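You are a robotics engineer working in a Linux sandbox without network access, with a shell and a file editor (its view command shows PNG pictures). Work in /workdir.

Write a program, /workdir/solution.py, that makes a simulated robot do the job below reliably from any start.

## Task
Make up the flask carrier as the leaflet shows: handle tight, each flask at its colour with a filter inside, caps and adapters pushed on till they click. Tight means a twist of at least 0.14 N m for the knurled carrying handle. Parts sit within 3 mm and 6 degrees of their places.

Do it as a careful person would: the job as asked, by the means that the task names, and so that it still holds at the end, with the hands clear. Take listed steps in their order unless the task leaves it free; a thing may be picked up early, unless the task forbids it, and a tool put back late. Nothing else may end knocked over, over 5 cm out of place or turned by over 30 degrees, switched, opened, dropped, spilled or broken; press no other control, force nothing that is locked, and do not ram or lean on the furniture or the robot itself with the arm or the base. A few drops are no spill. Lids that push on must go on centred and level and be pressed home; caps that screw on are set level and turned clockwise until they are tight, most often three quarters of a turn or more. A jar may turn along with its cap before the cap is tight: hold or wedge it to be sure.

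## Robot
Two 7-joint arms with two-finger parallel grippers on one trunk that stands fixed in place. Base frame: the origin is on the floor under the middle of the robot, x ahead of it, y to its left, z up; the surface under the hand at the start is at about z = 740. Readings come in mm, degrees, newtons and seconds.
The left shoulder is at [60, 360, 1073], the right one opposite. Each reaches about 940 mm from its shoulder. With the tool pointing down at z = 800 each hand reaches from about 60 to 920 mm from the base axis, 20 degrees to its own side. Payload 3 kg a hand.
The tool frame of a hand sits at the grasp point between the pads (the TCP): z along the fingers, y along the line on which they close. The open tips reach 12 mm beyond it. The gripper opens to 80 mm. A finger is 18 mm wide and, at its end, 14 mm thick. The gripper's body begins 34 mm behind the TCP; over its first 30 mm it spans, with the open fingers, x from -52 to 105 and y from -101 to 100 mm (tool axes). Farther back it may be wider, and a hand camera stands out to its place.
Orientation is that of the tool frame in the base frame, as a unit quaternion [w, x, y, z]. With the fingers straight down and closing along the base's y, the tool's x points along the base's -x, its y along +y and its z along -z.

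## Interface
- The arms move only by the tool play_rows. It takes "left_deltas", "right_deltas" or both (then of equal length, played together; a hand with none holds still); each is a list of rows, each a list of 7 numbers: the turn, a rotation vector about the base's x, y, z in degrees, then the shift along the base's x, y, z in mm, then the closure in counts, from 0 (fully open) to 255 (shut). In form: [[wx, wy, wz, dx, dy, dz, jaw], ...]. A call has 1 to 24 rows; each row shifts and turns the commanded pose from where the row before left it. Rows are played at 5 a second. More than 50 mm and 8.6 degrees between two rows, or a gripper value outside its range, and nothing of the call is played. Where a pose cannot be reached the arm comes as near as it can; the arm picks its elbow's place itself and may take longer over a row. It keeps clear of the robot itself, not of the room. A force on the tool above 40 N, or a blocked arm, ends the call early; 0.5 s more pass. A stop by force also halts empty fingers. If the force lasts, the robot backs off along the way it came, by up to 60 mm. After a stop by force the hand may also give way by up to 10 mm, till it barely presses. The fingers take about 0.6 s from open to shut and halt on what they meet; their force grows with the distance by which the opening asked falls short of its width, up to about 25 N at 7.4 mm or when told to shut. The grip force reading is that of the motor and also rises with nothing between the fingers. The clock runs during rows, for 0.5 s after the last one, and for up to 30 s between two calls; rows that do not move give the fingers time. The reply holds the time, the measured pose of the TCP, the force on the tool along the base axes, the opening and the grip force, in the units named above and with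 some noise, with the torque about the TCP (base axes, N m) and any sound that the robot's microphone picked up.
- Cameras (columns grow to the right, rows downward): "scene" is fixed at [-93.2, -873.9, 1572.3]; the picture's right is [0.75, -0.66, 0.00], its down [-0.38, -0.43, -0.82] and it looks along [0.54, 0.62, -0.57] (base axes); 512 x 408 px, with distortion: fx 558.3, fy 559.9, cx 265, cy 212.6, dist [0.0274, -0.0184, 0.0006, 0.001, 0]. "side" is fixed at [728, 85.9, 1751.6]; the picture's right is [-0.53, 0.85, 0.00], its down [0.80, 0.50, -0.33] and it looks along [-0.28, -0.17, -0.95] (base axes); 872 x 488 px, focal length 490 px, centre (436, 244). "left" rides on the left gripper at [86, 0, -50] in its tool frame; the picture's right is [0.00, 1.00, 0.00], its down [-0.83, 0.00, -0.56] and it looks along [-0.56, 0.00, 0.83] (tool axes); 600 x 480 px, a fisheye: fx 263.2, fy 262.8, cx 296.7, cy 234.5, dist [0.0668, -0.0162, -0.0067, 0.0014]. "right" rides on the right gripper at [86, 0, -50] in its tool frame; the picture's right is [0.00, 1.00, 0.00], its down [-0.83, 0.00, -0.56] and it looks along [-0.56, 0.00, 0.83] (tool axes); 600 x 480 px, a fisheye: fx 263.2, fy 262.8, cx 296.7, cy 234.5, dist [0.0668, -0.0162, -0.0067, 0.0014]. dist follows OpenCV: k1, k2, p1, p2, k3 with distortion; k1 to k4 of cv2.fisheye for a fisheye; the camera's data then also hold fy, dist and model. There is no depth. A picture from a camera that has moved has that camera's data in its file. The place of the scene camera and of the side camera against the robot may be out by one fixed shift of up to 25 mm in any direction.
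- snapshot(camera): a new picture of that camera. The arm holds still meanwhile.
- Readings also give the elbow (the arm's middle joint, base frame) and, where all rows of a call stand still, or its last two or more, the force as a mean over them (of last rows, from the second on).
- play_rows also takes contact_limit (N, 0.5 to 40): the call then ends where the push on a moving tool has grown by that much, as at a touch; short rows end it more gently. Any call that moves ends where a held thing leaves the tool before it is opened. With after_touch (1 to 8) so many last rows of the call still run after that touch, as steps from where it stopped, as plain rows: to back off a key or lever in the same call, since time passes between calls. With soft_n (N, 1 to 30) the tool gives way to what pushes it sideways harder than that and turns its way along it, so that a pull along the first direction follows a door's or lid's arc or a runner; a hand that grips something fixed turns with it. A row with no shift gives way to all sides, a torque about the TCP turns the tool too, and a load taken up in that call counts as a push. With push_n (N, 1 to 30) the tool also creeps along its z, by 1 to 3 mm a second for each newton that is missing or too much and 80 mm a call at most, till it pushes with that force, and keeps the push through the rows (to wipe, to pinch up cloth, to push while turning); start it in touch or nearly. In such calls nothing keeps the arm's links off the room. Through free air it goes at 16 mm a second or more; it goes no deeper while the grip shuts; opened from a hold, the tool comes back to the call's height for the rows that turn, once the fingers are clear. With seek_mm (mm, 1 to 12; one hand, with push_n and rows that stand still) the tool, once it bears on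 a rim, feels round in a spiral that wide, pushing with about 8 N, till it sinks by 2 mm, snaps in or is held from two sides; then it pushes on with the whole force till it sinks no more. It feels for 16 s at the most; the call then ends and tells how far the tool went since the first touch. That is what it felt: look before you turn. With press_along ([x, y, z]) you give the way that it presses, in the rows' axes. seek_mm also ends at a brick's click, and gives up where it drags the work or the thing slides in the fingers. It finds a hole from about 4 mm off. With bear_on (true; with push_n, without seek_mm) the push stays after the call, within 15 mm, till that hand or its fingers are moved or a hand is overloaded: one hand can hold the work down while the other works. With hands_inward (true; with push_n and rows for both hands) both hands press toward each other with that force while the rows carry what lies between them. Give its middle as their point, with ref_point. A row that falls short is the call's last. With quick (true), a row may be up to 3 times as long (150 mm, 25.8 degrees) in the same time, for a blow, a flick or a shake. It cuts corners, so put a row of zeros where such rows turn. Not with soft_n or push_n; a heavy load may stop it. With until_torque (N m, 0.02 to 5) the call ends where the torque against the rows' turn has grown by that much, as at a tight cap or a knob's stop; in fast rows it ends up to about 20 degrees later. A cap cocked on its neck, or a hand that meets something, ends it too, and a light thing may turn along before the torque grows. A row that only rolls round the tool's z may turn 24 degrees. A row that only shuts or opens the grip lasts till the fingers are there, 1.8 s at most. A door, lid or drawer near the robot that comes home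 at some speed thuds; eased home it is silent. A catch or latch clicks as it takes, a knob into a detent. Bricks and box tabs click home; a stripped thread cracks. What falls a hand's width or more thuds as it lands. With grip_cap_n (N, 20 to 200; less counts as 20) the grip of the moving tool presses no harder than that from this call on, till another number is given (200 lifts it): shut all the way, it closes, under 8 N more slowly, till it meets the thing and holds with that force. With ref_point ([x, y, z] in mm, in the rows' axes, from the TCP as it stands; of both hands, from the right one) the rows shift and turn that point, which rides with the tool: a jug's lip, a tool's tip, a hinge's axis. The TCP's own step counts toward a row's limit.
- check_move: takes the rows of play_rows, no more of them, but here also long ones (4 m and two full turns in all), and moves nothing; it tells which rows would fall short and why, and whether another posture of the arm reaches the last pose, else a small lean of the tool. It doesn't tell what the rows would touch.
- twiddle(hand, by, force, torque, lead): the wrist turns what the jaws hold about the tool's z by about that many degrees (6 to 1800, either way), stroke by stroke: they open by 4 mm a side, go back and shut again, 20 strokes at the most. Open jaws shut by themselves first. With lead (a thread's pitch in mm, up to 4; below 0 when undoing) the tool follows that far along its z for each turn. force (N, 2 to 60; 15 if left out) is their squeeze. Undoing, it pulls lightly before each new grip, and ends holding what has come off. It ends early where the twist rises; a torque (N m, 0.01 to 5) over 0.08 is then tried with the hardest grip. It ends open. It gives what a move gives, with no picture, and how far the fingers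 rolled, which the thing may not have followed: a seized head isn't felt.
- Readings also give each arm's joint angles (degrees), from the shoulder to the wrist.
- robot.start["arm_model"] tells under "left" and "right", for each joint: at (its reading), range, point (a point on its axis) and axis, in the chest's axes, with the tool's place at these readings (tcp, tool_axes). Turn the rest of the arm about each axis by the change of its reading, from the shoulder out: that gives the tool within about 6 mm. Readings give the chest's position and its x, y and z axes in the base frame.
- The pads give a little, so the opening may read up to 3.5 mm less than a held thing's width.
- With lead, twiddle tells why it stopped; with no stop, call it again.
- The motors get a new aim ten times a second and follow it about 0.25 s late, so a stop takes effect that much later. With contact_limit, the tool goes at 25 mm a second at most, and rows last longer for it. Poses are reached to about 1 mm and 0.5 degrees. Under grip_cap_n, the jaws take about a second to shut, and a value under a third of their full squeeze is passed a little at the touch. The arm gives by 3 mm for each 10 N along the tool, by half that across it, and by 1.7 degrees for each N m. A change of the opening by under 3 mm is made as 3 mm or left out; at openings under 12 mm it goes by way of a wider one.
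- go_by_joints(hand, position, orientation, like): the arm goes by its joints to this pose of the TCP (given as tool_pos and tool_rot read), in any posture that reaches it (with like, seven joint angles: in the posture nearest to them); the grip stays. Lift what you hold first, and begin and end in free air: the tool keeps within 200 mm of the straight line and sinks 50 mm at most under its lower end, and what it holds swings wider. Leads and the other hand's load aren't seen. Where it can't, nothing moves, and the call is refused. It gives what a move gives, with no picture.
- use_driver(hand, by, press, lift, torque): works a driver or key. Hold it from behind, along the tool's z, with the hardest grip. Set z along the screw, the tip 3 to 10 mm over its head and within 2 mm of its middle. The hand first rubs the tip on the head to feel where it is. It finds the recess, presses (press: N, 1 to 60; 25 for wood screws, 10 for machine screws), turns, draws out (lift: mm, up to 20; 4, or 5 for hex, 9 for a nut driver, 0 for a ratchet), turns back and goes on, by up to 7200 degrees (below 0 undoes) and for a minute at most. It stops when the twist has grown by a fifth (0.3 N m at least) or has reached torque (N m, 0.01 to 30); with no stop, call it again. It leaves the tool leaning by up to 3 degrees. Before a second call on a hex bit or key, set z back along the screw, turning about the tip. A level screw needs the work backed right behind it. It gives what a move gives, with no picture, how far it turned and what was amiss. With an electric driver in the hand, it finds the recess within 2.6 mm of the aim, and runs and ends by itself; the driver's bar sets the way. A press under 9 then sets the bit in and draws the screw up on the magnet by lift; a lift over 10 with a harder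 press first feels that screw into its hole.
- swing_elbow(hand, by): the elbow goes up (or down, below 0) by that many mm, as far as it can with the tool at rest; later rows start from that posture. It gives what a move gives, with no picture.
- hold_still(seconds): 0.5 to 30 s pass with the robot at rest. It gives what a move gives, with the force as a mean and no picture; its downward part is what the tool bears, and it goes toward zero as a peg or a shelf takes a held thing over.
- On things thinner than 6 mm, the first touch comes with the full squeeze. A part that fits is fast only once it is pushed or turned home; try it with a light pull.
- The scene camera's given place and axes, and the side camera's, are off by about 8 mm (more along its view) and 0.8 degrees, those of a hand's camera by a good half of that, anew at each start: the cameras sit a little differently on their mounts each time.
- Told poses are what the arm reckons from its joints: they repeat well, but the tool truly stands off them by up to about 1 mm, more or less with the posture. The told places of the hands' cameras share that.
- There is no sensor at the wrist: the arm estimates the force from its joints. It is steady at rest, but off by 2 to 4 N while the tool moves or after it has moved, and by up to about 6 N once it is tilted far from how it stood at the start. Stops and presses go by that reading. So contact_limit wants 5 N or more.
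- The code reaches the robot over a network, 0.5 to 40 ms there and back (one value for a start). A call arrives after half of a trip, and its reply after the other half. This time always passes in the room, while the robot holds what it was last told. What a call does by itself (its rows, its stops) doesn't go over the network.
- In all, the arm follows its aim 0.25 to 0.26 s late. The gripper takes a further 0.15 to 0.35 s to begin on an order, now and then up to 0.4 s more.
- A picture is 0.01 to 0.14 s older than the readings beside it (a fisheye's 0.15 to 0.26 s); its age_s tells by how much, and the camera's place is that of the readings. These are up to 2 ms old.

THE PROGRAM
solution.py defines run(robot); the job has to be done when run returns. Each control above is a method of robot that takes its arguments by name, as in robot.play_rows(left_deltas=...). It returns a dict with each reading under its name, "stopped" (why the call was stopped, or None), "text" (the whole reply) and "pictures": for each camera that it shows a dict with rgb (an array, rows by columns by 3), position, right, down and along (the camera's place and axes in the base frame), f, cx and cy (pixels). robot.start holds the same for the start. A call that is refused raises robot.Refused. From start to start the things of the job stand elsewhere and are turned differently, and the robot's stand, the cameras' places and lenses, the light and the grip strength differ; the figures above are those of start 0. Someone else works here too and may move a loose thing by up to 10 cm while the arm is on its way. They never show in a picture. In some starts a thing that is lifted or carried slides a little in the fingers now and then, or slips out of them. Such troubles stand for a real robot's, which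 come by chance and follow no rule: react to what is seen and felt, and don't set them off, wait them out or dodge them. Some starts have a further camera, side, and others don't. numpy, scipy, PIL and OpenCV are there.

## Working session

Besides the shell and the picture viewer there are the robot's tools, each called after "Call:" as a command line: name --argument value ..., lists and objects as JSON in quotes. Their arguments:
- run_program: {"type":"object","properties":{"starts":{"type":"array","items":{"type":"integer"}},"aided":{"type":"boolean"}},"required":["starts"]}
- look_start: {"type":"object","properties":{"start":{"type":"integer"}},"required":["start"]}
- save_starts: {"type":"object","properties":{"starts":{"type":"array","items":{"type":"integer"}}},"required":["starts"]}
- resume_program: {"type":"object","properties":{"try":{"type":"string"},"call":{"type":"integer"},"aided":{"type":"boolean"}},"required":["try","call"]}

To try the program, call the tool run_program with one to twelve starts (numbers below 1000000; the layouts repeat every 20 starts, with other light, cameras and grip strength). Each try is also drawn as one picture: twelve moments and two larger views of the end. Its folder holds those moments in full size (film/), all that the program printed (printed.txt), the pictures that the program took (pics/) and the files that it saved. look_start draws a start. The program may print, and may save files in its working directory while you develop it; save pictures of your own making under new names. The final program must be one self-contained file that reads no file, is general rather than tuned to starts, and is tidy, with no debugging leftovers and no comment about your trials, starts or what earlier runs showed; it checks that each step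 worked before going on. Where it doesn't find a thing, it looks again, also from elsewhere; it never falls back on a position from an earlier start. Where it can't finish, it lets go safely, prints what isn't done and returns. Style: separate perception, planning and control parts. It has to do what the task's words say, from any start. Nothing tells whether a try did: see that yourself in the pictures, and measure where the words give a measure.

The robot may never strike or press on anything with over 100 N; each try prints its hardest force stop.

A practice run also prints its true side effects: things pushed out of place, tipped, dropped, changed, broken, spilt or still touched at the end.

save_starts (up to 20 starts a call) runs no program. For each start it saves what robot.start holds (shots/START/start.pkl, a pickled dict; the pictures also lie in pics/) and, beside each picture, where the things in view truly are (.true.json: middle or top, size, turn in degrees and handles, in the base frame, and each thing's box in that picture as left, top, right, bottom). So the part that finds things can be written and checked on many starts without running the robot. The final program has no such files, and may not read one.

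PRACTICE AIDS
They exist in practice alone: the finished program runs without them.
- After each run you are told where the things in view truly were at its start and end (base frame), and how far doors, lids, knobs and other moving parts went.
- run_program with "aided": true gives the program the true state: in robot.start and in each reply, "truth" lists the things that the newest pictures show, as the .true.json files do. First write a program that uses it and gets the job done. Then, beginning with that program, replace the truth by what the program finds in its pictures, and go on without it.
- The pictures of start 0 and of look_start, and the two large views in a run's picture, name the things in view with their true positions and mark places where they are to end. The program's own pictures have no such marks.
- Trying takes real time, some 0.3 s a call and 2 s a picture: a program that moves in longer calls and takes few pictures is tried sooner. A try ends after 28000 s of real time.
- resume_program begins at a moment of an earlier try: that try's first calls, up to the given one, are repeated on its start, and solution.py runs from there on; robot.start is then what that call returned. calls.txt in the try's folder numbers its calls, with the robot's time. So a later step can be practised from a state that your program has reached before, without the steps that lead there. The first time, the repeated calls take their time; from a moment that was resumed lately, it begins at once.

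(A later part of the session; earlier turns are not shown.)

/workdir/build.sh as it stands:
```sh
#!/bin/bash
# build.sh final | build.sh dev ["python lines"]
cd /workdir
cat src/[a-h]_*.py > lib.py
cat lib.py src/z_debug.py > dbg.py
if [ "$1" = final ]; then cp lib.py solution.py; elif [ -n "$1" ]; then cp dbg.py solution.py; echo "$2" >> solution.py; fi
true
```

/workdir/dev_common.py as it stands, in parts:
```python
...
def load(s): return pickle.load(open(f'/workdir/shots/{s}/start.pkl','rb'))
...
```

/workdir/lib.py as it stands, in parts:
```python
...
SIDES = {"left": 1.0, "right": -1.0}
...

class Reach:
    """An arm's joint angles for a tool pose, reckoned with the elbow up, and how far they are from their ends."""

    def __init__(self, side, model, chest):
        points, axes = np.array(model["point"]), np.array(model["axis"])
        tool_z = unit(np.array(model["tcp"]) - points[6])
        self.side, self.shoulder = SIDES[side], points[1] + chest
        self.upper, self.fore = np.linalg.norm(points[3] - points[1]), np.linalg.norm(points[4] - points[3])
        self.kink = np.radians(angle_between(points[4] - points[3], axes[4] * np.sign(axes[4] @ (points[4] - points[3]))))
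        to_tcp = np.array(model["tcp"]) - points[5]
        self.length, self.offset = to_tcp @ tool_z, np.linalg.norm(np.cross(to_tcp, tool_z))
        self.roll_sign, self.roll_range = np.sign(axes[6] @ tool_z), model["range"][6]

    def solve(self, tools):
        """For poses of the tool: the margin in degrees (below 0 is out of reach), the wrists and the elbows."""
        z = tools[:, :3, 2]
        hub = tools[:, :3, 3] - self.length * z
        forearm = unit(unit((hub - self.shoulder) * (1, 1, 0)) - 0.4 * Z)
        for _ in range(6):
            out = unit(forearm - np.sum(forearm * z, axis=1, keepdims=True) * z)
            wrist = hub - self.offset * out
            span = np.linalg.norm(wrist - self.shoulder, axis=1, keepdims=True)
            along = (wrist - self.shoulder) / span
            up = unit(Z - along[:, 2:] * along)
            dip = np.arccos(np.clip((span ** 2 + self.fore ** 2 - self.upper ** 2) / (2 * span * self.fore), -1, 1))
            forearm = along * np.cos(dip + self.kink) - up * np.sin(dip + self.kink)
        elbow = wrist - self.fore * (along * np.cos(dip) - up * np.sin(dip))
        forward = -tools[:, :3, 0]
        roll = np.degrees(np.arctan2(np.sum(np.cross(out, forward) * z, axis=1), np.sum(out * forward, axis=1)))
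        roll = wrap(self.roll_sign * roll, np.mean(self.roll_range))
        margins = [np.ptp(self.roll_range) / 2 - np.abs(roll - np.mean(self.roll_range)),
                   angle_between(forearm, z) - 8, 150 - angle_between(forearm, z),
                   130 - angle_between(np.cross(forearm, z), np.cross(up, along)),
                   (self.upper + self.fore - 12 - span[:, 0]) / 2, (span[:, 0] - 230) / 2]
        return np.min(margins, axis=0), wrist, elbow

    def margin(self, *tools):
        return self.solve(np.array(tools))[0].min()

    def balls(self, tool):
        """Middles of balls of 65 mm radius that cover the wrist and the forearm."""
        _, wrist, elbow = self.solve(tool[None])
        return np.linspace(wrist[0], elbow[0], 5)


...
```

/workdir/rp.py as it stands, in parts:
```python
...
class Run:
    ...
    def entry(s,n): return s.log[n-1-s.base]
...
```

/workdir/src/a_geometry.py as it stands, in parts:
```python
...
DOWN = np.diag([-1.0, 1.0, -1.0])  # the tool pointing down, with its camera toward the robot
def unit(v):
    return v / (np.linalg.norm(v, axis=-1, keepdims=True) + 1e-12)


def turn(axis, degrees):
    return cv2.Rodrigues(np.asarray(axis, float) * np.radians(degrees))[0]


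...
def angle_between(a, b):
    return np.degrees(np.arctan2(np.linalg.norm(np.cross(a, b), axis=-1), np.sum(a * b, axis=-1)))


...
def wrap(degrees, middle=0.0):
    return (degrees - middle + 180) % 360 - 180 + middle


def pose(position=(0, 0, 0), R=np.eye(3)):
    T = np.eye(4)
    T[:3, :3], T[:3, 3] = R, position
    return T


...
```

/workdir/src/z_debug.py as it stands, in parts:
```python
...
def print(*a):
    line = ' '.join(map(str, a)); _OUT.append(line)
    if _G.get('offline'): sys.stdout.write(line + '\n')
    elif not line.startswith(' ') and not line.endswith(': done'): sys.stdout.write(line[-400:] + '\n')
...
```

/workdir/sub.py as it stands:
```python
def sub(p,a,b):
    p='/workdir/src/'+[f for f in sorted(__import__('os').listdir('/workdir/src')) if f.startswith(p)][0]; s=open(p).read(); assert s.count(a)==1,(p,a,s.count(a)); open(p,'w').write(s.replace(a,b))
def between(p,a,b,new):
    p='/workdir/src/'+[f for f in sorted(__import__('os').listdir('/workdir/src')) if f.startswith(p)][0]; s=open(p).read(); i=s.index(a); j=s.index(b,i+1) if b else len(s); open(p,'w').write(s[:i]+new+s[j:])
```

```bash
cd /workdir; python3 -c "
import pickle, numpy as np
np.set_printoptions(precision=3,suppress=True)
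s=pickle.load(open('shots/2/start.pkl','rb'))
print([k for k in s])
for h in ('left','right'):
    m=s['arm_model'][h]
    print(h)
    for k,v in m.items(): print(k, np.array(v).tolist())
"; cat runs/015_start2/debug.txt | cut -c1-220 | head -150
```

```text
['stopped', 'text', 'time', 'left_tool_pos', 'left_tool_rot', 'left_wrist_force', 'left_torque', 'left_gripper_width', 'left_finger_force', 'left_joint angles', 'left_elbow', 'right_tool_pos', 'right_tool_rot', 'right_wrist_force', 'right_torque', 'right_gripper_width', 'right_finger_force', 'right_joint angles', 'right_elbow', 'chest position', 'chest axes', 'pictures', 'arm_model']
left
at [-36.61, -16.48, 0.87, 147.88, 0.37, 48.66, -36.09]
range [[-164.0, 164.0], [-99.0, 99.0], [-164.0, 164.0], [6.0, 174.0], [-164.0, 164.0], [-33.0, 179.0], [-209.0, 119.0]]
point [[60.0, 360.0, 0.0], [60.0, 360.0, 0.0], [-11.9, 306.6, 303.0], [52.3, 352.7, 326.4], [329.8, 553.6, 134.4], [329.8, 553.6, 134.4], [400.9, 605.3, 27.3]]
axis [[0.0, 0.0, -1.0], [-0.5963, 0.8028, 0.0], [0.2277, 0.1691, -0.9589], [-0.5845, 0.8114, 0.0043], [-0.6069, -0.4408, 0.6613], [-0.5879, 0.8089, -0.0005], [0.0006, 0.001, 1.0]]
slides [False, False, False, False, False, False, False]
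tcp [400.9, 605.2, -72.7]
tool_axes [[-1.0, 0.0014, 0.0006], [0.0014, 1.0, -0.001], [-0.0006, -0.001, -1.0]]
right
at [6.54, -17.0, 7.87, 137.01, 2.66, 59.88, 12.71]
range [[-164.0, 164.0], [-99.0, 99.0], [-164.0, 164.0], [6.0, 174.0], [-164.0, 164.0], [-33.0, 179.0], [-209.0, 119.0]]
point [[60.0, -360.0, 0.0], [60.0, -360.0, 0.0], [-31.8, -370.5, 302.2], [44.6, -350.4, 326.1], [408.0, -264.3, 204.6], [408.0, -264.3, 204.6], [493.8, -244.9, 97.6]]
axis [[0.0, 0.0, 1.0], [-0.114, 0.9935, 0.0], [-0.2905, -0.0333, 0.9563], [-0.243, 0.9692, -0.04], [0.8436, 0.1908, -0.5019], [-0.2205, 0.9754, 0.0001], [-0.0001, 0.0, -1.0]]
slides [False, False, False, False, False, False, False]
tcp [493.8, -244.9, -2.4]
tool_axes [[-1.0, -0.0005, 0.0001], [-0.0005, 1.0, 0.0], [-0.0001, 0.0, -1.0]]
   #349 t572 survey cpu 0 {'left': [-0.9, -2.1, 4.0], 'right': [-2.3, -1.0, 3.8]} fixtures [[649.0, -305.0, 753.0], [646.0, 182.0, 743.0], [945.0, -74.0, 869.0]]
       carrier  at [630.  -35.4 758. ] tilt 0.0 | err [-2.  -0.4 -0. ] true tilt 0
       adapter hole at [ 679.4 -346.2  788.7] tilt 4.4 | err [-1.6  0.8 -1.3] true tilt 4
       adapter  at [ 778.5 -374.   749.5] tilt 89.6
       adapter  at [ 806.9 -238.6  747.6] tilt 86.9 | err [-0.1  0.4 -1.4] true tilt 92
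       adapter  at [ 721.5 -223.7  750.8] tilt 97.9 | err [-0.5 -0.7 -0.2] true tilt 100
       cap  at [553.4 241.6 768.6] tilt 1.1 | err [-0.6 -2.4 -0.4] true tilt 0
       cap  at [515.7 112.6 765.9] tilt 10.3 | err [-1.3 -1.4 -1.1] true tilt 11
       cap  at [623.3 280.5 766.3] tilt 8.5 | err [-1.7 -2.5 -0.7] true tilt 10
       cap  at [605.2 146.9 767.8] tilt 0.6
   #349 t572 == state 0: cap at red
   #349 t572 choose 0.4s seat left tilt 0 pt [ 0.  0. 40.] depth 0.0 open 41.0 yaw -15 lean 1 cost 2.0
   #353 t582 confirm True q 0.45 at [607.2 147.4 768.3] tilt 0.2
   #361 t592 took w 21.2 F 5.3 left tilt 0 pt [ 0.  0. 40.] depth 0.0 open 41.0 yaw -15 lean 0 cost 2.0
   #366 t597 held q 0.53 moved [-0.6 -0.  -0.4] at [535.1 -86.6 930. ] tilt 0.8
   #366 t597 carrier True q 0.75 yaw 28.0 at [630.9 -37.2 758. ] tilt 0.0 | err [-1.1 -2.2 -0. ] true tilt 0
   #366 t597 seated red flask q 0.47 at [536.  -88.6 800.9] tilt 0.1 | err [-0.  -2.6 -0.1] true tilt 0
   #368 t598 held q 0.57 moved [-0.1 -0.  -0.2] at [536.6 -88.4 896.3] tilt 0.4
   #368 t598 carrier True q 0.74 yaw 28.1 at [631.  -37.4 758. ] tilt 0.0 | err [-1.  -2.4 -0. ] true tilt 0
   #368 t598 seated red flask q 0.50 at [536.1 -89.  801. ] tilt 0.1 | err [ 0.1 -3.  -0. ] true tilt 0
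   #386 t619 [play_rows] stopped=None heard=snap
   #389 t622 lower -0.1 True 905.4:-0 903.4:-1 901.2:-0 899.4:1 898.5:2 895.4:1 892.3:2 889.3:5 887.3:4 882.9:-1 881.7:-1 881.0:-0 880.7:2 880.6:5 880.4:7 880.2:8 879.3:11* 879.3:13 879.2:15 879.2:7 F [-0.   1.7  7.3]
   #393 t627 seated cap q 0.52 at [535.7 -87.5 862.6] tilt 0.0
  height -0.1 clicked True twist None merit 0.52
cap at red: done
   #393 t627 == state 1: cap at blue
   #393 t627 choose 0.7s seat left tilt -12 pt [ 0.  0. 42.] depth 0.0 open 41.0 yaw -15 lean 12 cost 1.8
   #395 t630 confirm True q 0.46 at [554.6 242.3 768.5] tilt 0.3 | err [ 0.6 -1.7 -0.5] true tilt 0
   #403 t640 took w 21.6 F 3.8 left tilt -12 pt [ 0.  0. 42.] depth 0.0 open 41.0 yaw -15 lean 12 cost 1.7
   #404 t640    in hand: true [-4.1  1.2 18.5] tilt 0 believed [-4.  -0.1 18.5] w 21.6
   #406 t642    in hand: true [-4.3  1.4 18.5] tilt 0 believed [-4.  -0.1 18.5] w 21.6
   #408 t648    in hand: true [-3.1  0.7 19.2] tilt 0 believed [-4.  -0.1 18.5] w 21.6
   #408 t648 held q 0.54 moved [-0.7  0.1 -0.4] at [587.5 -61.2 929.7] tilt 0.9 | err [-1.5 -1.2  0.7] true tilt 0
   #408 t648 carrier True q 0.66 yaw 27.9 at [630.1 -37.7 758. ] tilt 0.0 | err [-1.9 -2.7 -0. ] true tilt 0
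   #408 t648 seated blue flask q 0.25 at [587.8 -60.8 800.9] tilt 0.0 | err [-1.2 -2.8 -0.1] true tilt 0
   #410 t649    in hand: true [-3.3  0.1 18.4] tilt 0 believed [-4.7 -0.  18.1] w 21.6
   #410 t649 held q 0.56 moved [-0.3  0.1 -0.1] at [588.1 -61.5 896. ] tilt 0.5 | err [-0.9 -1.5 -0. ] true tilt 0
   #410 t649 carrier True q 0.68 yaw 27.8 at [630.7 -37.4 758. ] tilt 0.0 | err [-1.3 -2.4 -0. ] true tilt 0
   #410 t649 seated blue flask q 0.40 at [588.3 -60.5 800.9] tilt 0.0 | err [-0.7 -2.5 -0.1] true tilt 0
   #429 t670 [play_rows] stopped=None heard=snap
   #434 t676 lower -1.0 True 908.2:-1 905.6:-1 904.4:-0 902.2:-0 900.1:1 898.0:1 894.8:1 891.2:3 888.3:2 883.8:0 883.6:2 882.9:4 882.8:6 882.7:7 882.0:8* 881.9:10 880.5:10 880.5:12 880.4:13 880.4:7 F [-0.8  0.9  7.4]
   #438 t680    NEW POS brown rubber cap [589. -58. 863.] yaw 153.0 tilt 0
   #438 t680 seated cap q 0.48 at [588.6 -60.8 862.7] tilt 0.0 | err [-0.4 -2.8 -0.3] true tilt 0
  height -1.0 clicked True twist None merit 0.48
cap at blue: done
   #438 t680 == state 2: cap at yellow
   #438 t680 choose 0.4s seat left tilt 0 pt [ 0.  0. 40.] depth 0.0 open 41.0 yaw -9 lean 8 cost 2.1
   #440 t686 confirm True q 0.43 at [625.  281.7 766.6] tilt 10.0 | err [ 0.  -1.3 -0.4] true tilt 10
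   #448 t695 took w 21.6 F 3.7 left tilt 0 pt [ 0.  0. 40.] depth 0.0 open 41.0 yaw -10 lean 10 cost 2.0
   #449 t695    in hand: true [-0.2  1.3 16.5] tilt 10 believed [-0.  -0.1 17.4] w 21.6
   #451 t697    in hand: true [ 0.3  0.7 16.1] tilt 10 believed [-0.  -0.1 17.4] w 21.6
   #453 t702    in hand: true [-1.   0.8 17. ] tilt 1 believed [-0.  -0.1 17.4] w 21.6
   #453 t702 held q 0.48 moved [-0.7  0.1 -0.3] at [672.9 -14.8 929.9] tilt 1.1 | err [-0.1 -0.8 -0.1] true tilt 1
   #453 t702 carrier True q 0.49 yaw 27.8 at [631.1 -36.9 758. ] tilt 0.0 | err [-0.9 -1.9 -0. ] true tilt 0
   #453 t702 seated yellow flask q 0.17 at [672.3 -14.6 800.9] tilt 0.0 | err [-2.7 -2.6 -0.1] true tilt 0
   #455 t703    in hand: true [-1.5  0.9 17.1] tilt 0 believed [-0.7  0.  17.1] w 23.2
   #455 t703 held q 0.41 moved [-0.2  0.1 -0.1] at [672.6 -14.9 896.2] tilt 0.7 | err [-0.4 -0.9  0.2] true tilt 0
   #455 t703 carrier True q 0.38 yaw 27.8 at [631.2 -36.5 758. ] tilt 0.0 | err [-0.8 -1.5 -0. ] true tilt 0
   #455 t703 seated yellow flask q 0.21 at [673.2 -14.3 800.9] tilt 0.0 | err [-1.8 -2.3 -0.1] true tilt 0
   #476 t726 [play_rows] stopped=None heard=snap
   #479 t730 lower -0.5 True 905.6:-1 904.2:-1 901.9:-0 900.2:-0 898.0:0 896.0:-2 892.4:-0 889.0:-1 885.4:-1 881.9:-1 881.2:0 881.0:3 880.8:5 880.8:6 880.7:7 880.8:9 879.7:9* 879.7:11 879.1:14 879.1:6 F [0.4 1.1 6.5]
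   #483 t734    NEW POS brown rubber cap [674. -13. 863.] yaw -69.0 tilt 0
   #483 t734 seated cap q 0.61 at [674.  -14.7 862.7] tilt 0.0 | err [-0.  -1.7 -0.3] true tilt 0
  height -0.5 clicked True twist None merit 0.61
cap at yellow: done
   #483 t734 == state 3: cap at green
   #483 t734 choose 0.2s seat left tilt -12 pt [ 0.  0. 42.] depth 0.0 open 41.0 yaw -22 lean 18 cost 1.5
   #487 t740 confirm True q 0.50 at [516.4 113.4 766.6] tilt 10.2 | err [-0.6 -0.6 -0.4] true tilt 11
   #495 t750 took w 21.6 F 3.0 left tilt -12 pt [ 0.  0. 42.] depth 0.0 open 41.0 yaw -23 lean 18 cost 1.3
   #496 t750    in hand: true [-4.9  1.  18.1] tilt 10 believed [-4.  -0.  18.5] w 21.6
   #498 t752    in hand: true [-3.9  0.9 17.8] tilt 10 believed [-4.  -0.  18.5] w 21.6
   #501 t758    in hand: true [-4.  -1.  18.4] tilt 0 believed [-4.  -0.  18.5] w 21.6
   #501 t758 held q 0.53 moved [-1.6  0.5 -1.3] at [725.8  13.  930.8] tilt 2.1 | err [-1.2 -2.   0.8] true tilt 0
   #501 t758 carrier True q 0.49 yaw 27.8 at [630.4 -37.5 758. ] tilt 0.0 | err [-1.6 -2.5 -0. ] true tilt 0
   #501 t758 seated green flask q 0.35 at [725.   12.4 801. ] tilt 0.1 | err [-2.  -2.6 -0. ] true tilt 0
   #503 t760    in hand: true [-3.7 -1.1 19. ] tilt 2 believed [-5.5  0.5 17.2] w 23.2
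   #503 t760 held q 0.52 moved [ 0.  -0.1  0.1] at [725.4  12.9 896.1] tilt 0.1 | err [-1.6 -2.1  1.1] true tilt 2
   #503 t760 carrier True q 0.44 yaw 27.8 at [630.3 -37.3 758. ] tilt 0.0 | err [-1.7 -2.3 -0. ] true tilt 0
   #503 t760 seated green flask q 0.46 at [725.1  12.8 801. ] tilt 0.1 | err [-1.9 -2.2 -0. ] true tilt 0
   #520 t779 [play_rows] stopped=None heard=snap
   #523 t783 lower 1.1 True 907.0:-1 904.8:-1 902.8:-1 900.5:-1 898.5:-1 896.9:-1 892.9:-0 889.7:-1 886.3:-1 883.3:1 883.2:3 883.0:5 882.9:7 882.7:7 882.6:11 881.9:11* 881.9:12 881.9:15 881.9:8 F [0.7 0.5 7.8]
   #527 t787    NEW POS brown rubber cap [727.  15. 863.] yaw -4.0 tilt 0
   #527 t787 seated cap q 0.43 at [726.   12.5 862.6] tilt 0.0 | err [-1.  -2.5 -0.4] true tilt 0
  height 1.1 clicked True twist None merit 0.43
cap at green: done
   #527 t787 == state 4: adapter at red
   #527 t787 choose 1.3s set down right tilt 70 pt [ 0. 16. 63.] depth 0.0 open 30.0 yaw 20 lean 54 cost 9.1
   #530 t797 confirm True q 0.49 at [ 680.3 -346.6  788.7] tilt 4.6 | err [-0.7  0.4 -1.3] true tilt 4
   #532 t800 confirm True q 0.51 at [ 680.6 -346.9  789.2] tilt 4.1 | err [-0.4  0.1 -0.8] true tilt 4
   #534 t803 confirm True q 0.52 at [ 680.9 -346.9  789.3] tilt 4.2 | err [-0.1  0.1 -0.7] true tilt 4
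   #542 t814 took w 11.6 F 42.7 right tilt 70 pt [ 0. 16. 63.] depth 0.0 open 30.0 yaw 20 lean 54 cost 8.4
   #543 t814    in hand: true [  9.9 -11.6  10.7] tilt 5 believed [  8.4 -12.6  10.8] w 11.6
   #545 t816    in hand: true [  9.6 -11.9  10.8] tilt 5 believed [  8.4 -12.6  10.8] w 11.6
   #546 t816    in hand: true [  9.6 -11.9  10.8] tilt 5 believed [  8.4 -12.6  10.8] w 11.6
   #546 t816 held q 0.60 moved [0.4 0.4 0.5] at [ 681.8 -346.5  843.8] tilt 4.7 | err [ 0.8  0.5 -0.2] true tilt 5
   #550 t823 == state 5: adapter at red
   #550 t823 choose 0.0s seat right tilt 15 pt [ 0.  0. 43.] depth 0.0 open 30.0 yaw -0 lean 10 cost 5.0
   #552 t826    NEW POS angled steel adapter [ 689. -446.  749.] yaw 63.0 tilt 92
   #552 t826 confirm False q 0.01 at [ 659.7 -500.1  784.8] tilt 4.7
adapter at red: it is no longer where it was seen
   #552 t826 == state 6: adapter at red
   #558 t834 discover adapter True 4 3s
   #558 t834 choose 27.3s set down right tilt 90 pt [ 0. 16. 63.] depth 7.5 open 30.0 yaw 8 lean 4 cost 7.1
   #562 t866 confirm True q 0.39 at [ 688.6 -447.   749.2] tilt 88.1 | err [-0.4 -1.   0.2] true tilt 92
   #562 t866 handing 0.0s left tilt -25 pt [ 0.  0. 44.] depth 0.0 open 30.0 yaw 0 lean 57 cost 8.3
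   #564 t873 confirm True q 0.54 at [ 689.  -446.7  748.1] tilt 88.8 | err [-0.  -0.7 -0.9] true tilt 92
   #566 t880 confirm True q 0.57 at [ 688.5 -446.3  748.8] tilt 89.2 | err [-0.5 -0.3 -0.2] true tilt 92
   #574 t895 took w 11.2 F 43.3 right tilt 90 pt [ 0. 16. 63.] depth 7.5 open 30.0 yaw 8 lean 4 cost 7.2
   #575 t895    in hand: true [11.7 13.4  7.4] tilt 92 believed [11.6 14.6  7.5] w 11.2
   #577 t897    in hand: true [11.8 13.5  7.3] tilt 93 believed [11.6 14.6  7.5] w 11.2
   #578 t897    in hand: true [11.8 13.5  7.3] tilt 93 believed [11.6 14.6  7.5] w 11.2
   #578 t897 held q 0.58 moved [ 0.2 -0.3  0.5] at [ 687.9 -446.2  802.4] tilt 88.9 | err [-0.1  0.8 -0.6] true tilt 93
   #582 t904 == state 7: adapter at red
   #582 t904 choose 19.9s set down right tilt 90 pt [ 0. 16. 63.] depth 7.5 open 30.0 yaw 54 lean 5 cost 7.0
   #584 t927    NEW POS angled steel adapter [ 660. -500.  749.] yaw 112.0 tilt 92
   #586 t930 confirm True q 0.37 at [ 659.  -499.5  748.5] tilt 86.6 | err [-1.   0.5 -0.5] true tilt 92
   #594 t942 took w 11.2 F 42.5 right tilt 90 pt [ 0. 16. 63.] depth 7.5 open 30.0 yaw 56 lean 6 cost 6.8
   #595 t942    in hand: true [12.1 13.2  6.6] tilt 92 believed [11.6 14.6  7.5] w 11.2
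   #597 t944    in hand: true [11.6 13.4  6.6] tilt 92 believed [11.6 14.6  7.5] w 11.2
   #598 t944    in hand: true [11.6 13.4  6.6] tilt 92 believed [11.6 14.6  7.5] w 11.2
   #598 t944 held q 0.71 moved [-1.5 -0.1  1.3] at [ 660. -498.  801.] tilt 87.6 | err [ 0.  2. -2.] true tilt 92
   #602 t951 == state 8: adapter at red
   #602 t951 choose 21.2s set down right tilt -90 pt [ 0. 16. 63.] depth 7.5 open 30.0 yaw -79 lean 5 cost 6.8
   #604 t976    NEW POS angled steel adapter [ 639. -502.  749.] yaw 159.0 tilt 92
   #606 t979 confirm True q 0.38 at [ 638.  -502.6  750. ] tilt 90.3 | err [-1.  -0.6  1. ] true tilt 92
   #606 t979 handing 0.0s left tilt -25 pt [ 0.  0. 44.] depth 0.0 open 30.0 yaw 0 lean 57 cost 8.3
   #608 t986 confirm True q 0.40 at [ 637.9 -502.1  749.3] tilt 90.8 | err [-1.1 -0.1  0.3] true tilt 92
   #608 t986 handing 0.0s left tilt -25 pt [ 0.  0. 44.] depth 0.0 open 30.0 yaw 0 lean 57 cost 8.3
   #615 t998 took w 11.2 F 42.6 right tilt 90 pt [ 0.  0. 10.] depth 7.5 open 30.0 yaw 60 lean 3 cost 5.8
   #616 t998    in hand: true [-35.5  18.2   7.5] tilt 91 believed [-34.   17.7   7.5] w 11.2
   #618 t1000    in hand: true [-34.7  17.6   7.5] tilt 91 believed [-34.   17.7   7.5] w 11.2
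   #619 t1000    in hand: true [-34.7  17.6   7.5] tilt 91 believed [-34.   17.7   7.5] w 11.2
   #619 t1000 held q 0.25 moved [0.1 0.  0.2] at [ 637.5 -501.6  802.9] tilt 91.2 | err [-0.5 -0.6 -0.1] true tilt 91
   #619 t1000 handing 0.0s left tilt -25 pt [ 0.  0. 44.] depth 0.0 open 30.0 yaw -0 lean 57 cost 8.3
   #623 t1009    in hand: true [-34.9  17.9   7.7] tilt 40 believed [-33.9  17.7   7.7] w 11.2
   #624 t1009    in hand: true [-35.7  18.2   7.2] tilt 40 believed [-33.9  17.7   7.7] w 11.2
   #624 t1009 held q 0.45 moved [ 0.   0.1 -0.2] at [ 484.1   -6.6 1016.5] tilt 39.7 | err [ 0.1 -0.6 -1.5] true tilt 40
   #626 t1010    in hand: true [-35.6  18.2   7.1] tilt 40 believed [-34.2  17.8   7.5] w 11.2
   #627 t1010    in hand: true [-34.9  17.8   7.6] tilt 40 believed [-34.2  17.8   7.5] w 11.2
   #627 t1010 held q 0.45 moved [ 0.   0.1 -0. ] at [ 484.    -6.6 1016.5] tilt 39.7 | err [ 0.  -0.6 -0.5] true tilt 40
   #635 t1020 took w 12.0 F 43.2 left tilt -25 pt [ 0.  0. 44.] depth 0.0 open 30.0 yaw 0 lean 57 cost 8.3
   #636 t1020    in hand: true [15.7 -1.2  5.3] tilt 40 believed [16.1 -0.   7.2] w 12.0
   #638 t1023 == state 9: adapter at red
   #641 t1031    in hand: true [16.  -0.9  5.6] tilt 1 believed [16.1 -0.   7.2] w 11.6
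   #641 t1031 held q 0.21 moved [-0.  -0.  -0.2] at [526.5 -72.  974.8] tilt 0.4 | err [ 0.5  1.  -1.2] true tilt 1
   #641 t1031 carrier True q 0.74 yaw 28.0 at [629.9 -36.  758. ] tilt 0.0 | err [-2.1 -1.  -0. ] true tilt 0
   #641 t1031 seated cap q 0.43 at [534.9 -86.7 862.6] tilt 0.0
   #643 t1032    in hand: true [16.1 -1.5  5.8] tilt 2 believed [16.1 -0.   7. ] w 11.6
   #643 t1032 held q 0.32 moved [ 0.  -0.  -0.1] at [527.1 -70.9 942. ] tilt 0.3 | err [ 1.1  1.1 -1. ] true tilt 2
   #643 t1032 carrier True q 0.72 yaw 28.0 at [630.1 -36.5 758. ] tilt 0.0 | err [-1.9 -1.5 -0. ] true tilt 0
```

```bash
cd /workdir; sed -n 150,400p runs/015_start2/debug.txt | grep -v "in hand" | cut -c1-200 | head -90; cat > t12.py <<'EOF'
from rp import *
import glob
rows=[]
for d in sorted(glob.glob('runs/*')):
    try: L=pickle.load(open(d+'/log.pkl','rb'))
    except Exception as e: continue
    log=L['log'] if isinstance(L,dict) else L
    for e in log:
        r=e[-1]
        if isinstance(r,dict) and 'left_tool_pos' in r:
            for h in SIDES:
                T=pose(r[h+'_tool_pos'],Rotation.from_quat(np.roll(r[h+'_tool_rot'],-1)).as_matrix())
                rows.append((h,T,np.array(r[h+'_joint angles']),np.array(r[h+'_elbow']),d))
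seen={}
for r in rows: seen.setdefault((r[0],tuple(np.round(r[2]/4))),r)
rows=list(seen.values()); print(len(rows))
pickle.dump(rows,open('v/joints.pkl','wb'))
J=np.array([r[2] for r in rows]); print(np.percentile(J,[0,2,50,98,100],axis=0))
EOF
python3 t12.py
```

```text
   #643 t1032 carrier True q 0.72 yaw 28.0 at [630.1 -36.5 758. ] tilt 0.0 | err [-1.9 -1.5 -0. ] true tilt 0
   #643 t1032 seated cap q 0.39 at [535.1 -87.  862.6] tilt 0.0
   #662 t1053 [play_rows] stopped=None heard=snap
   #666 t1058 lower -0.5 True 934.0:0 931.5:-0 929.8:0 928.9:3 925.6:-0 923.8:-0 921.8:3 917.0:2 915.8:6 915.0:8 914.5:10 913.9:12 913.6:12 913.2:14 909.3:10* 909.3:11 909.2:13 909.1:15 909.2:9 F [-0.
   #670 t1062    NEW POS angled steel adapter [527. -71. 911.] yaw 35.0 tilt 1
   #670 t1062 seated adapter q 0.44 at [526.5 -72.1 910. ] tilt 0.1 | err [-0.5 -1.1 -1. ] true tilt 1
  height -0.5 clicked True twist None merit 0.44
adapter at red: done
   #670 t1062 == state 10: adapter at blue
   #670 t1062 choose 24.2s set down right tilt 90 pt [ 0. 16. 63.] depth 7.5 open 30.0 yaw 75 lean 3 cost 8.3
   #675 t1097 confirm True q 0.48 at [ 806.6 -239.2  749.3] tilt 87.4 | err [-0.4 -0.2  0.3] true tilt 92
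   #675 t1097 handing 0.0s left tilt 25 pt [ 0.  0. 44.] depth 0.0 open 30.0 yaw -0 lean 48 cost 8.8
   #677 t1106 confirm True q 0.47 at [ 806.2 -239.   749.7] tilt 87.9 | err [-0.8 -0.   0.7] true tilt 92
   #677 t1106 handing 0.0s left tilt 25 pt [ 0.  0. 44.] depth 0.0 open 30.0 yaw -0 lean 48 cost 8.8
adapter at blue: the right arm did not get there: it fell short
   #682 t1118 == state 11: adapter at blue
   #687 t1127 discover adapter True 3 4s
   #687 t1127 handing 0.0s left tilt 25 pt [ 0.  0. 44.] depth 0.0 open 30.0 yaw 7 lean 46 cost 8.4
   #687 t1127 choose 26.2s hand over right tilt 90 pt [0. 0. 4.] depth 7.5 open 19.0 yaw 119 lean 7 cost 10.6
   #691 t1160 confirm True q 0.47 at [ 806.6 -238.6  748.8] tilt 88.3 | err [-0.4  0.4 -0.2] true tilt 92
   #691 t1160 handing 0.0s left tilt 25 pt [ 0.  0. 44.] depth 0.0 open 30.0 yaw -0 lean 48 cost 8.8
   #696 t1173 took w 11.2 F 43.2 right tilt 90 pt [ 0.  0. 10.] depth 6.0 open 19.0 yaw 120 lean 2 cost 10.3
   #698 t1175 [play_rows] stopped=stopped in row 6 (right hand): the held thing left the tool; the commanded pose is now the measured one heard=None
adapter at blue: the part slipped out of the hand
   #699 t1176 == state 12: adapter at blue
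   #701 t1178    NEW POS angled steel adapter [ 820. -241.  749.] yaw -144.0 tilt 92
   #703 t1182 discover adapter True 3 4s
   #703 t1182 choose 25.5s set down right tilt 90 pt [ 0. 24. 71.] depth 6.0 open 30.0 yaw 90 lean 3 cost 9.0
   #707 t1214 confirm True q 0.47 at [ 820.1 -242.4  749.8] tilt 87.9 | err [ 0.1 -1.4  0.8] true tilt 92
   #715 t1229 took w 11.2 F 43.2 right tilt 90 pt [ 0. 24. 71.] depth 6.0 open 30.0 yaw 92 lean 5 cost 8.4
   #719 t1231 held q 0.59 moved [0.2 0.1 0.2] at [ 820.1 -243.1  804.1] tilt 87.8 | err [ 1.1 -2.1  1.1] true tilt 92
   #723 t1239 == state 13: adapter at blue
   #723 t1239 choose 17.7s set down right tilt -90 pt [ 0. 16. 63.] depth 6.0 open 30.0 yaw -44 lean 5 cost 5.9
   #725 t1261    NEW POS angled steel adapter [ 679. -499.  749.] yaw -100.0 tilt 92
   #727 t1264 confirm True q 0.42 at [ 679.4 -499.2  750.7] tilt 90.5 | err [ 0.4 -0.2  1.7] true tilt 92
   #735 t1276 took w 11.2 F 43.1 right tilt -90 pt [ 0. 16. 63.] depth 7.5 open 30.0 yaw -45 lean 4 cost 6.7
   #739 t1278 held q 0.69 moved [ 1.9 -0.   0.6] at [ 678.3 -498.6  805. ] tilt 89.4 | err [-0.7  2.4  2. ] true tilt 92
   #743 t1286 == state 14: adapter at blue
   #743 t1286 choose 18.0s set down right tilt -90 pt [ 0. 16. 63.] depth 7.5 open 30.0 yaw 1 lean 5 cost 5.8
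   #747 t1310 confirm True q 0.38 at [ 681.4 -500.3  751.1] tilt 90.2 | err [0.4 0.7 2.1] true tilt 92
   #752 t1319 took w 11.2 F 42.6 right tilt -90 pt [ 0. 16. 63.] depth 7.5 open 30.0 yaw -2 lean 7 cost 5.8
   #756 t1321 held q 0.71 moved [0.2 0.  0.3] at [ 680.6 -500.2  805.5] tilt 90.1 | err [-1.4  0.8  2.5] true tilt 92
   #760 t1327 == state 15: adapter at blue
   #760 t1327 choose 18.5s set down right tilt -90 pt [ 0. 16. 63.] depth 7.5 open 30.0 yaw -1 lean 7 cost 5.8
   #764 t1352 confirm True q 0.42 at [ 681.3 -500.4  750.6] tilt 89.7 | err [ 0.3 -0.4  1.6] true tilt 92
   #769 t1361 took w 11.2 F 42.9 right tilt -90 pt [ 0. 16. 63.] depth 7.5 open 30.0 yaw -1 lean 7 cost 5.7
   #773 t1363 held q 0.67 moved [ 0.2 -0.   0.2] at [ 681.4 -499.9  804.1] tilt 89.8 | err [-0.6  1.1  1.1] true tilt 92
   #777 t1369 == state 16: adapter at blue
   #777 t1369 choose 17.9s set down right tilt -90 pt [ 0. 16. 63.] depth 7.5 open 30.0 yaw -2 lean 7 cost 5.9
   #781 t1393 confirm True q 0.40 at [ 680.9 -499.9  749.6] tilt 90.6 | err [-0.1  1.1  0.6] true tilt 92
   #789 t1405 took w 11.2 F 42.9 right tilt -90 pt [ 0. 16. 63.] depth 7.5 open 30.0 yaw -2 lean 6 cost 6.9
   #793 t1407 held q 0.70 moved [0.2 0.  0.1] at [ 680.8 -499.6  804.3] tilt 90.0 | err [-0.2  1.4  1.3] true tilt 92
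   #795 t1411 [play_rows] stopped=stopped in row 5 (right hand): the force on the tool changed by as much as was asked; the commanded pose now lies on the row's line, as far along as t heard=None
   #798 t1415 == state 17: adapter at blue
   #798 t1415 choose 17.5s set down right tilt -90 pt [ 0. 16. 63.] depth 7.5 open 30.0 yaw -3 lean 6 cost 6.1
   #802 t1439 confirm True q 0.41 at [ 681.  -500.7  750.4] tilt 89.2 | err [-0.   0.3  1.4] true tilt 92
   #808 t1449 took w 11.2 F 42.8 right tilt -90 pt [ 0. 16. 63.] depth 7.5 open 30.0 yaw -4 lean 6 cost 5.7
   #812 t1451 held q 0.78 moved [0.1 0.  0. ] at [ 681.1 -500.9  803.8] tilt 89.6 | err [-0.9  1.1  0.8] true tilt 93
   #816 t1457 == state 18: adapter at blue
   #816 t1457 choose 16.5s set down right tilt -90 pt [ 0. 16. 63.] depth 7.5 open 30.0 yaw -3 lean 7 cost 5.9
   #820 t1480 confirm True q 0.40 at [ 680.1 -500.   751.1] tilt 89.7 | err [ 0.1 -0.   2.1] true tilt 92
   #825 t1489 took w 11.2 F 42.5 right tilt -90 pt [ 0. 16. 63.] depth 7.5 open 30.0 yaw -4 lean 7 cost 5.6
   #829 t1491 held q 0.74 moved [0.2 0.  0.2] at [ 680.  -499.8  805. ] tilt 89.8 | err [-1.   1.2  1. ] true tilt 93
   #831 t1494 [play_rows] stopped=stopped in row 5 (right hand): the force on the tool changed by as much as was asked; the commanded pose now lies on the row's line, as far along as t heard=None
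   #834 t1499 == state 19: adapter at blue
   #834 t1499 choose 15.0s set down right tilt -90 pt [ 0. 16. 63.] depth 7.5 open 30.0 yaw -4 lean 6 cost 6.0
   #838 t1520 confirm True q 0.37 at [ 681.  -500.2  751. ] tilt 89.9 | err [-0.  -0.2  2. ] true tilt 92
   #844 t1529 took w 11.2 F 43.3 right tilt -90 pt [ 0. 16. 63.] depth 7.5 open 30.0 yaw -4 lean 6 cost 5.6
   #848 t1531 held q 0.64 moved [ 0.2 -0.   0.3] at [ 680.9 -499.8  804.1] tilt 89.6 | err [-1.1  1.2  1.1] true tilt 94
Stopping: the adapter at blue could not be put in place
Not done: adapter at blue, adapter at yellow, adapter at green
   #853 t1540 end cpu 348
918
[[-144.7  -63.   -21.    59.8  -60.4   20.1 -145.9]
 [-126.9  -57.2   -2.9   69.7  -51.    29.6 -119.9]
 [  -8.8   21.9   28.6  115.4   -7.7   47.7   -0.3]
 [  34.6   59.5  143.3  147.7   51.3   87.5   69.4]
 [  43.9   75.2  144.9  154.9   64.1  101.3   98.4]]
```

```bash
cd /workdir; cat > t13.py <<'EOF'
from rp import *
rows=pickle.load(open('v/joints.pkl','rb'))
out=[]
for h,T,J,E,d in rows:
    S=np.array([60,360*SIDES[h],1073.]); z=T[:3,2]
    R=turn(z,0)
    hub=T[:3,3]-207*z
    best=None
    for sg in (1,):
        fw=-T[:3,0]; o=turn(z,-J[6]*1.0)@fw
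        W=hub-88*o
        al=unit(W-S); up=unit(Z-al[2]*al); e=unit(E-S-(E-S)@al*al)
        sw=np.degrees(np.arctan2(np.cross(up,e)@al,up@e))
        out.append((SIDES[h],np.linalg.norm(W-E),sw,*J,np.linalg.norm(W-S),angle_between(z,-Z)))
out=np.array(out)
for s in (1,-1):
    o=out[out[:,0]==s]; print(s,len(o)); print(np.percentile(o,[0,2,25,50,75,98,100],axis=0))
EOF
python3 t13.py; grep -n "fell short" -B3 runs/015_start2/debug.txt | head; python3 - <<'EOF'
import sys; sys.path.insert(0,'/workdir')
from rp import *
R=Run('015')
for n in range(676,683):
    name,k,r=R.entry(n)
    print(n,name,len(k.get('right_deltas',[])),r.get('right_tool_pos'),r.get('right_joint angles'),r.get('stopped'))
    if 'right_deltas' in k: print(np.array(k['right_deltas']).sum(0))
EOF
```

```text
1 516
8   22.3   98.4  -14.1   41.8  -24.2  475.     0.4]
 [   1.   408.6   -5.1  -22.9   11.6   40.6  116.6   -4.2   49.2   -1.9  543.5   11.8]
 [   1.   479.6   23.9    8.8   27.6  131.9  127.3   29.1   62.3   13.6  631.7   12.3]
 [   1.   548.    44.4   35.6   45.9  143.7  146.7   56.3   93.4   66.2  775.2   42.2]
 [   1.   561.4   46.8   43.9   60.6  144.9  154.9   64.1  101.3   72.2  800.6   58.9]]
-1 402
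    10.4  102.1  -25.2   40.3  -46.7  458.8    0.6]
 [  -1.   392.8    8.7   -4.    26.5   22.   112.8  -11.3   46.2    1.4  528.     6. ]
 [  -1.   393.    14.2    9.1   40.1   30.1  128.1   -3.5   54.5   10.2  571.3   12. ]
 [  -1.   393.5   43.4   23.5   69.3   50.6  147.9   48.3   74.9   74.3  676.2   54.4]
 [  -1.   393.6   46.8   35.7   75.2   56.   153.9   51.4   89.5   98.4  685.8   57.5]]
161-   #675 t1097 handing 0.0s left tilt 25 pt [ 0.  0. 44.] depth 0.0 open 30.0 yaw -0 lean 48 cost 8.8
162-   #677 t1106 confirm True q 0.47 at [ 806.2 -239.   749.7] tilt 87.9 | err [-0.8 -0.   0.7] true tilt 92
163-   #677 t1106 handing 0.0s left tilt 25 pt [ 0.  0. 44.] depth 0.0 open 30.0 yaw -0 lean 48 cost 8.8
164:adapter at blue: the right arm did not get there: it fell short
676 play_rows 9 [809.0, -279.9, 815.2] [-24.7, 69.7, 50.7, 66.7, -49.6, 65.9, -94.9] None
[   0.5   -2.4   44.6   12.3  -53.1   -0.7 1746. ]
677 snapshot 0 None None None
678 play_rows 2 [809.5, -279.2, 814.4] [-24.2, 69.7, 50.3, 66.5, -50.0, 65.9, -94.5] None
[ -0.6  -0.2  -0.1  -0.    0.4  -0.9 388. ]
679 play_rows 4 [808.4, -278.7, 782.0] [-23.1, 72.3, 48.5, 65.4, -50.6, 63.6, -94.6] None
[  0.1  -0.1  -0.1  -1.    0.8 -32.1 776. ]
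680 play_rows 5 [808.4, -278.0, 758.0] [-22.2, 74.6, 47.3, 64.1, -50.8, 61.7, -94.4] None
[  0.1  -0.1  -0.1  -0.4   1.2 -27.6 970. ]
681 play_rows 2 [808.3, -277.7, 757.9] [-22.0, 74.5, 47.0, 64.2, -51.1, 61.6, -94.6] None
[ -0.2   0.1   0.4  -0.4   0.5  -3.6 388. ]
682 play_rows 3 [808.5, -277.6, 757.8] [-21.8, 74.6, 47.0, 63.8, -51.0, 61.9, -94.7] None
[  0.1   0.1  -0.   -0.3   0.2  -3.5 582. ]
```

```bash
cd /workdir; cat > e1.py <<'EOF'
from sub import *
between('e_','class Reach:','    def margin(self','''class Reach:
    """How far an arm's joints stay from their ends at a tool pose, in the best posture with the elbow up."""

    def __init__(self, side, model, chest):
        points, axes, tcp = np.array(model["point"]), np.array(model["axis"]), np.array(model["tcp"])
        tool_z, forearm = unit(tcp - points[6]), points[4] - points[3]
        self.shoulder = points[1] + chest
        self.upper, self.fore = np.linalg.norm(points[3] - points[1]), np.linalg.norm(forearm)
        self.kink = np.radians(angle_between(forearm, axes[4] * np.sign(axes[4] @ forearm)))
        self.length, self.offset = (tcp - points[5]) @ tool_z, np.linalg.norm(np.cross(tcp - points[5], tool_z))
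        low, high = model["range"][6]
        rolls = np.tile(np.linspace(low, high, 42), 2)[:, None]  # each roll of the hand leaves two postures
        self.branch = np.repeat([-1, 1], 42)[:, None]
        self.rolls, self.roll_margin = np.radians(rolls) * np.sign(axes[6] @ tool_z), np.minimum(rolls - low, high - rolls)

    def solve(self, tools):
        """For poses of the tool: the margin in degrees (below 0 is out of reach), the wrists and the elbows."""
        def dot(a, b):
            return np.sum(a * b, axis=-1, keepdims=True)
        x, y, z, tcp = (tools[:, None, :3, column] for column in range(4))
        out = np.sin(self.rolls) * y - np.cos(self.rolls) * x
        wrist = tcp - self.length * z - self.offset * out
        span = np.linalg.norm(wrist - self.shoulder, axis=-1, keepdims=True)
        along = (wrist - self.shoulder) / span
        dip = np.arccos(np.clip((span ** 2 + self.fore ** 2 - self.upper ** 2) / (2 * span * self.fore), -1, 1))
        share = np.cos(dip + self.kink) / np.hypot(dot(z, along), dot(out, along))
        bend = np.arctan2(dot(out, along), dot(z, along)) + self.branch * np.arccos(np.clip(share, -1, 1))
        forearm = np.cos(bend) * z + np.sin(bend) * out
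        bulge = unit(dot(forearm, along) * along - forearm)
        swivel = angle_between(bulge, Z - along[..., 2:] * along)[..., None]
        wring = angle_between(np.cross(out, z), np.cross(bulge, along))[..., None]
        margins = np.min(np.broadcast_arrays(
            self.roll_margin - swivel / 2, 95 - np.abs(wrap(np.degrees(bend), 62) - 62), 135 - wring, 70 - 1.5 * swivel,
            2000 * (1.03 - np.abs(share)) - 1000 * (np.abs(share) > 1.02),
            (self.upper + self.fore - 12 - span) / 2 - swivel / 4, (span - 230) / 2 - swivel / 4), axis=0)[..., 0]
        best = np.arange(len(tools)), np.argmax(np.minimum(margins, 40) - swivel[..., 0] / 10, axis=1)
        elbow = wrist - self.fore * (along * np.cos(dip) - bulge * np.sin(dip))
        return margins[best], wrist[best], elbow[best]

''')
EOF
python3 e1.py; ./build.sh; cat > t13.py <<'EOF'
from rp import *
import time
rows=pickle.load(open('v/joints.pkl','rb'))
s=pickle.load(open('shots/2/start.pkl','rb'))
RE={h:Reach(h,s['arm_model'][h],np.array(s['chest position'])) for h in SIDES}
for h in SIDES:
    rr=[r for r in rows if r[0]==h]
    t=time.time(); m,w,e=RE[h].solve(np.array([r[1] for r in rr])); print(h,time.time()-t,np.percentile(m,[0,2,25,50,100]), np.percentile(np.linalg.norm(e-np.array([r[3] for r in rr]),axis=1),[0,25,50,75,100]))
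    for i in np.argsort(m)[:3]: print(m[i],rr[i][1][:3,3],rr[i][2],e[i],rr[i][3])
t=time.time()
for i in range(200): RE['left'].margin(rows[0][1])
print((time.time()-t)/200)
for lean in (15,25,35,45):
    print(lean,[int(RE['right'].margin(pose((680,-346,790),turn(Z,y)@turn(Y,-lean)@DOWN))) for y in range(-180,180,20)])
for p in ((470,0,910),(600,-100,910),(760,100,910),(360,0,910)):
  for h in SIDES: print(p,h,[int(RE[h].margin(pose(p,turn(Z,y)@turn(Y,-25)@DOWN))) for y in range(-180,180,20)])
EOF
python3 t13.py
```

```text
left 0.01922607421875 [ 9.2 22.3 54.9 64.5 69.9] [  1.6  36.   72.4 109.  292.8]
9.198027436996748 [ 547.6 -108.6  963. ] [ 22.9  54.2  41.9  59.8 -35.1 101.3  -2.6] [ 252.6  146.9 1228.6] [ 308.  195. 1208.]
9.65346484774136 [ 545.8 -108.6  960.4] [ 22.6  54.2  42.2  60.4 -34.9 101.   -2.6] [ 253.3  147.6 1228.7] [ 308.   196.9 1208. ]
18.837451497382887 [727.3  12.5 893.8] [-122.5  -60.3  131.    68.9   44.3   69.7   -8.2] [ 310.2  209.3 1219.4] [ 275.   139.1 1181.9]
right 0.013303756713867188 [11.2 17.1 60.9 65.1 70. ] [  0.2  20.6  40.2  71.4 185.4]
11.217354944483542 [ 821.3 -241.4  845.8] [-12.3  63.4  36.4  62.  -35.8  64.8   3. ] [ 367.7 -322.4 1176.3] [ 374.8 -379.3 1155. ]
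12.380369321469676 [684.9  -6.9 926.2] [23.5 48.   9.2 65.9 -6.1 78.4  6.4] [ 322.  -235.3 1223. ] [ 320.1 -233.1 1223.9]
14.47661120255013 [ 808.1 -277.6  753.4] [-21.7  75.2  47.2  63.5 -52.   62.2 -93.8] [ 378.2 -333.1 1142.2] [ 380.1 -421.9 1099.8]
0.00020848870277404786
15 [33, 19, 4, -4, 13, 28, 41, 47, 44, 42, 45, 50, 59, 66, 67, 65, 53, 45]
25 [30, 17, 3, -8, 3, 16, 30, 39, 37, 36, 39, 50, 57, 63, 69, 58, 48, 39]
35 [17, 15, 4, -6, -6, 5, 15, 23, 22, 10, 22, 46, 58, 69, 62, 46, 32, 20]
45 [-1, 3, 3, -5, -15, -6, 1, 12, 4, -4, 2, 35, 45, 68, 55, 35, 16, 1]
(470, 0, 910) left [55, 65, 64, 69, 62, 51, 40, 40, 42, 42, 35, 18, 5, -8, 4, 19, 32, 44]
(470, 0, 910) right [55, 44, 32, 19, 4, -8, 5, 18, 35, 42, 42, 40, 40, 51, 62, 69, 64, 65]
(600, -100, 910) left [3, 15, 29, 44, 58, 61, 52, 47, 52, 46, 37, 19, 1, -14, -5, -6, -9, -4]
(600, -100, 910) right [47, 34, 19, 4, -8, 2, 16, 29, 42, 47, 40, 41, 52, 62, 66, 69, 62, 61]
(760, 100, 910) left [-22, -15, -2, 12, 27, 41, 52, 57, 52, 56, 51, 38, 18, 3, -16, -26, -25, -28]
(760, 100, 910) right [-67, -70, -71, -70, -100, -42, -27, -16, 0, 11, 16, 17, 13, 3, -11, -22, -38, -54]
(360, 0, 910) left [61, 68, 64, 68, 55, 44, 44, 42, 39, 39, 27, 14, 1, 0, 14, 28, 39, 47]
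(360, 0, 910) right [61, 47, 39, 28, 14, 0, 1, 14, 27, 39, 39, 42, 44, 44, 55, 67, 64, 68]
```

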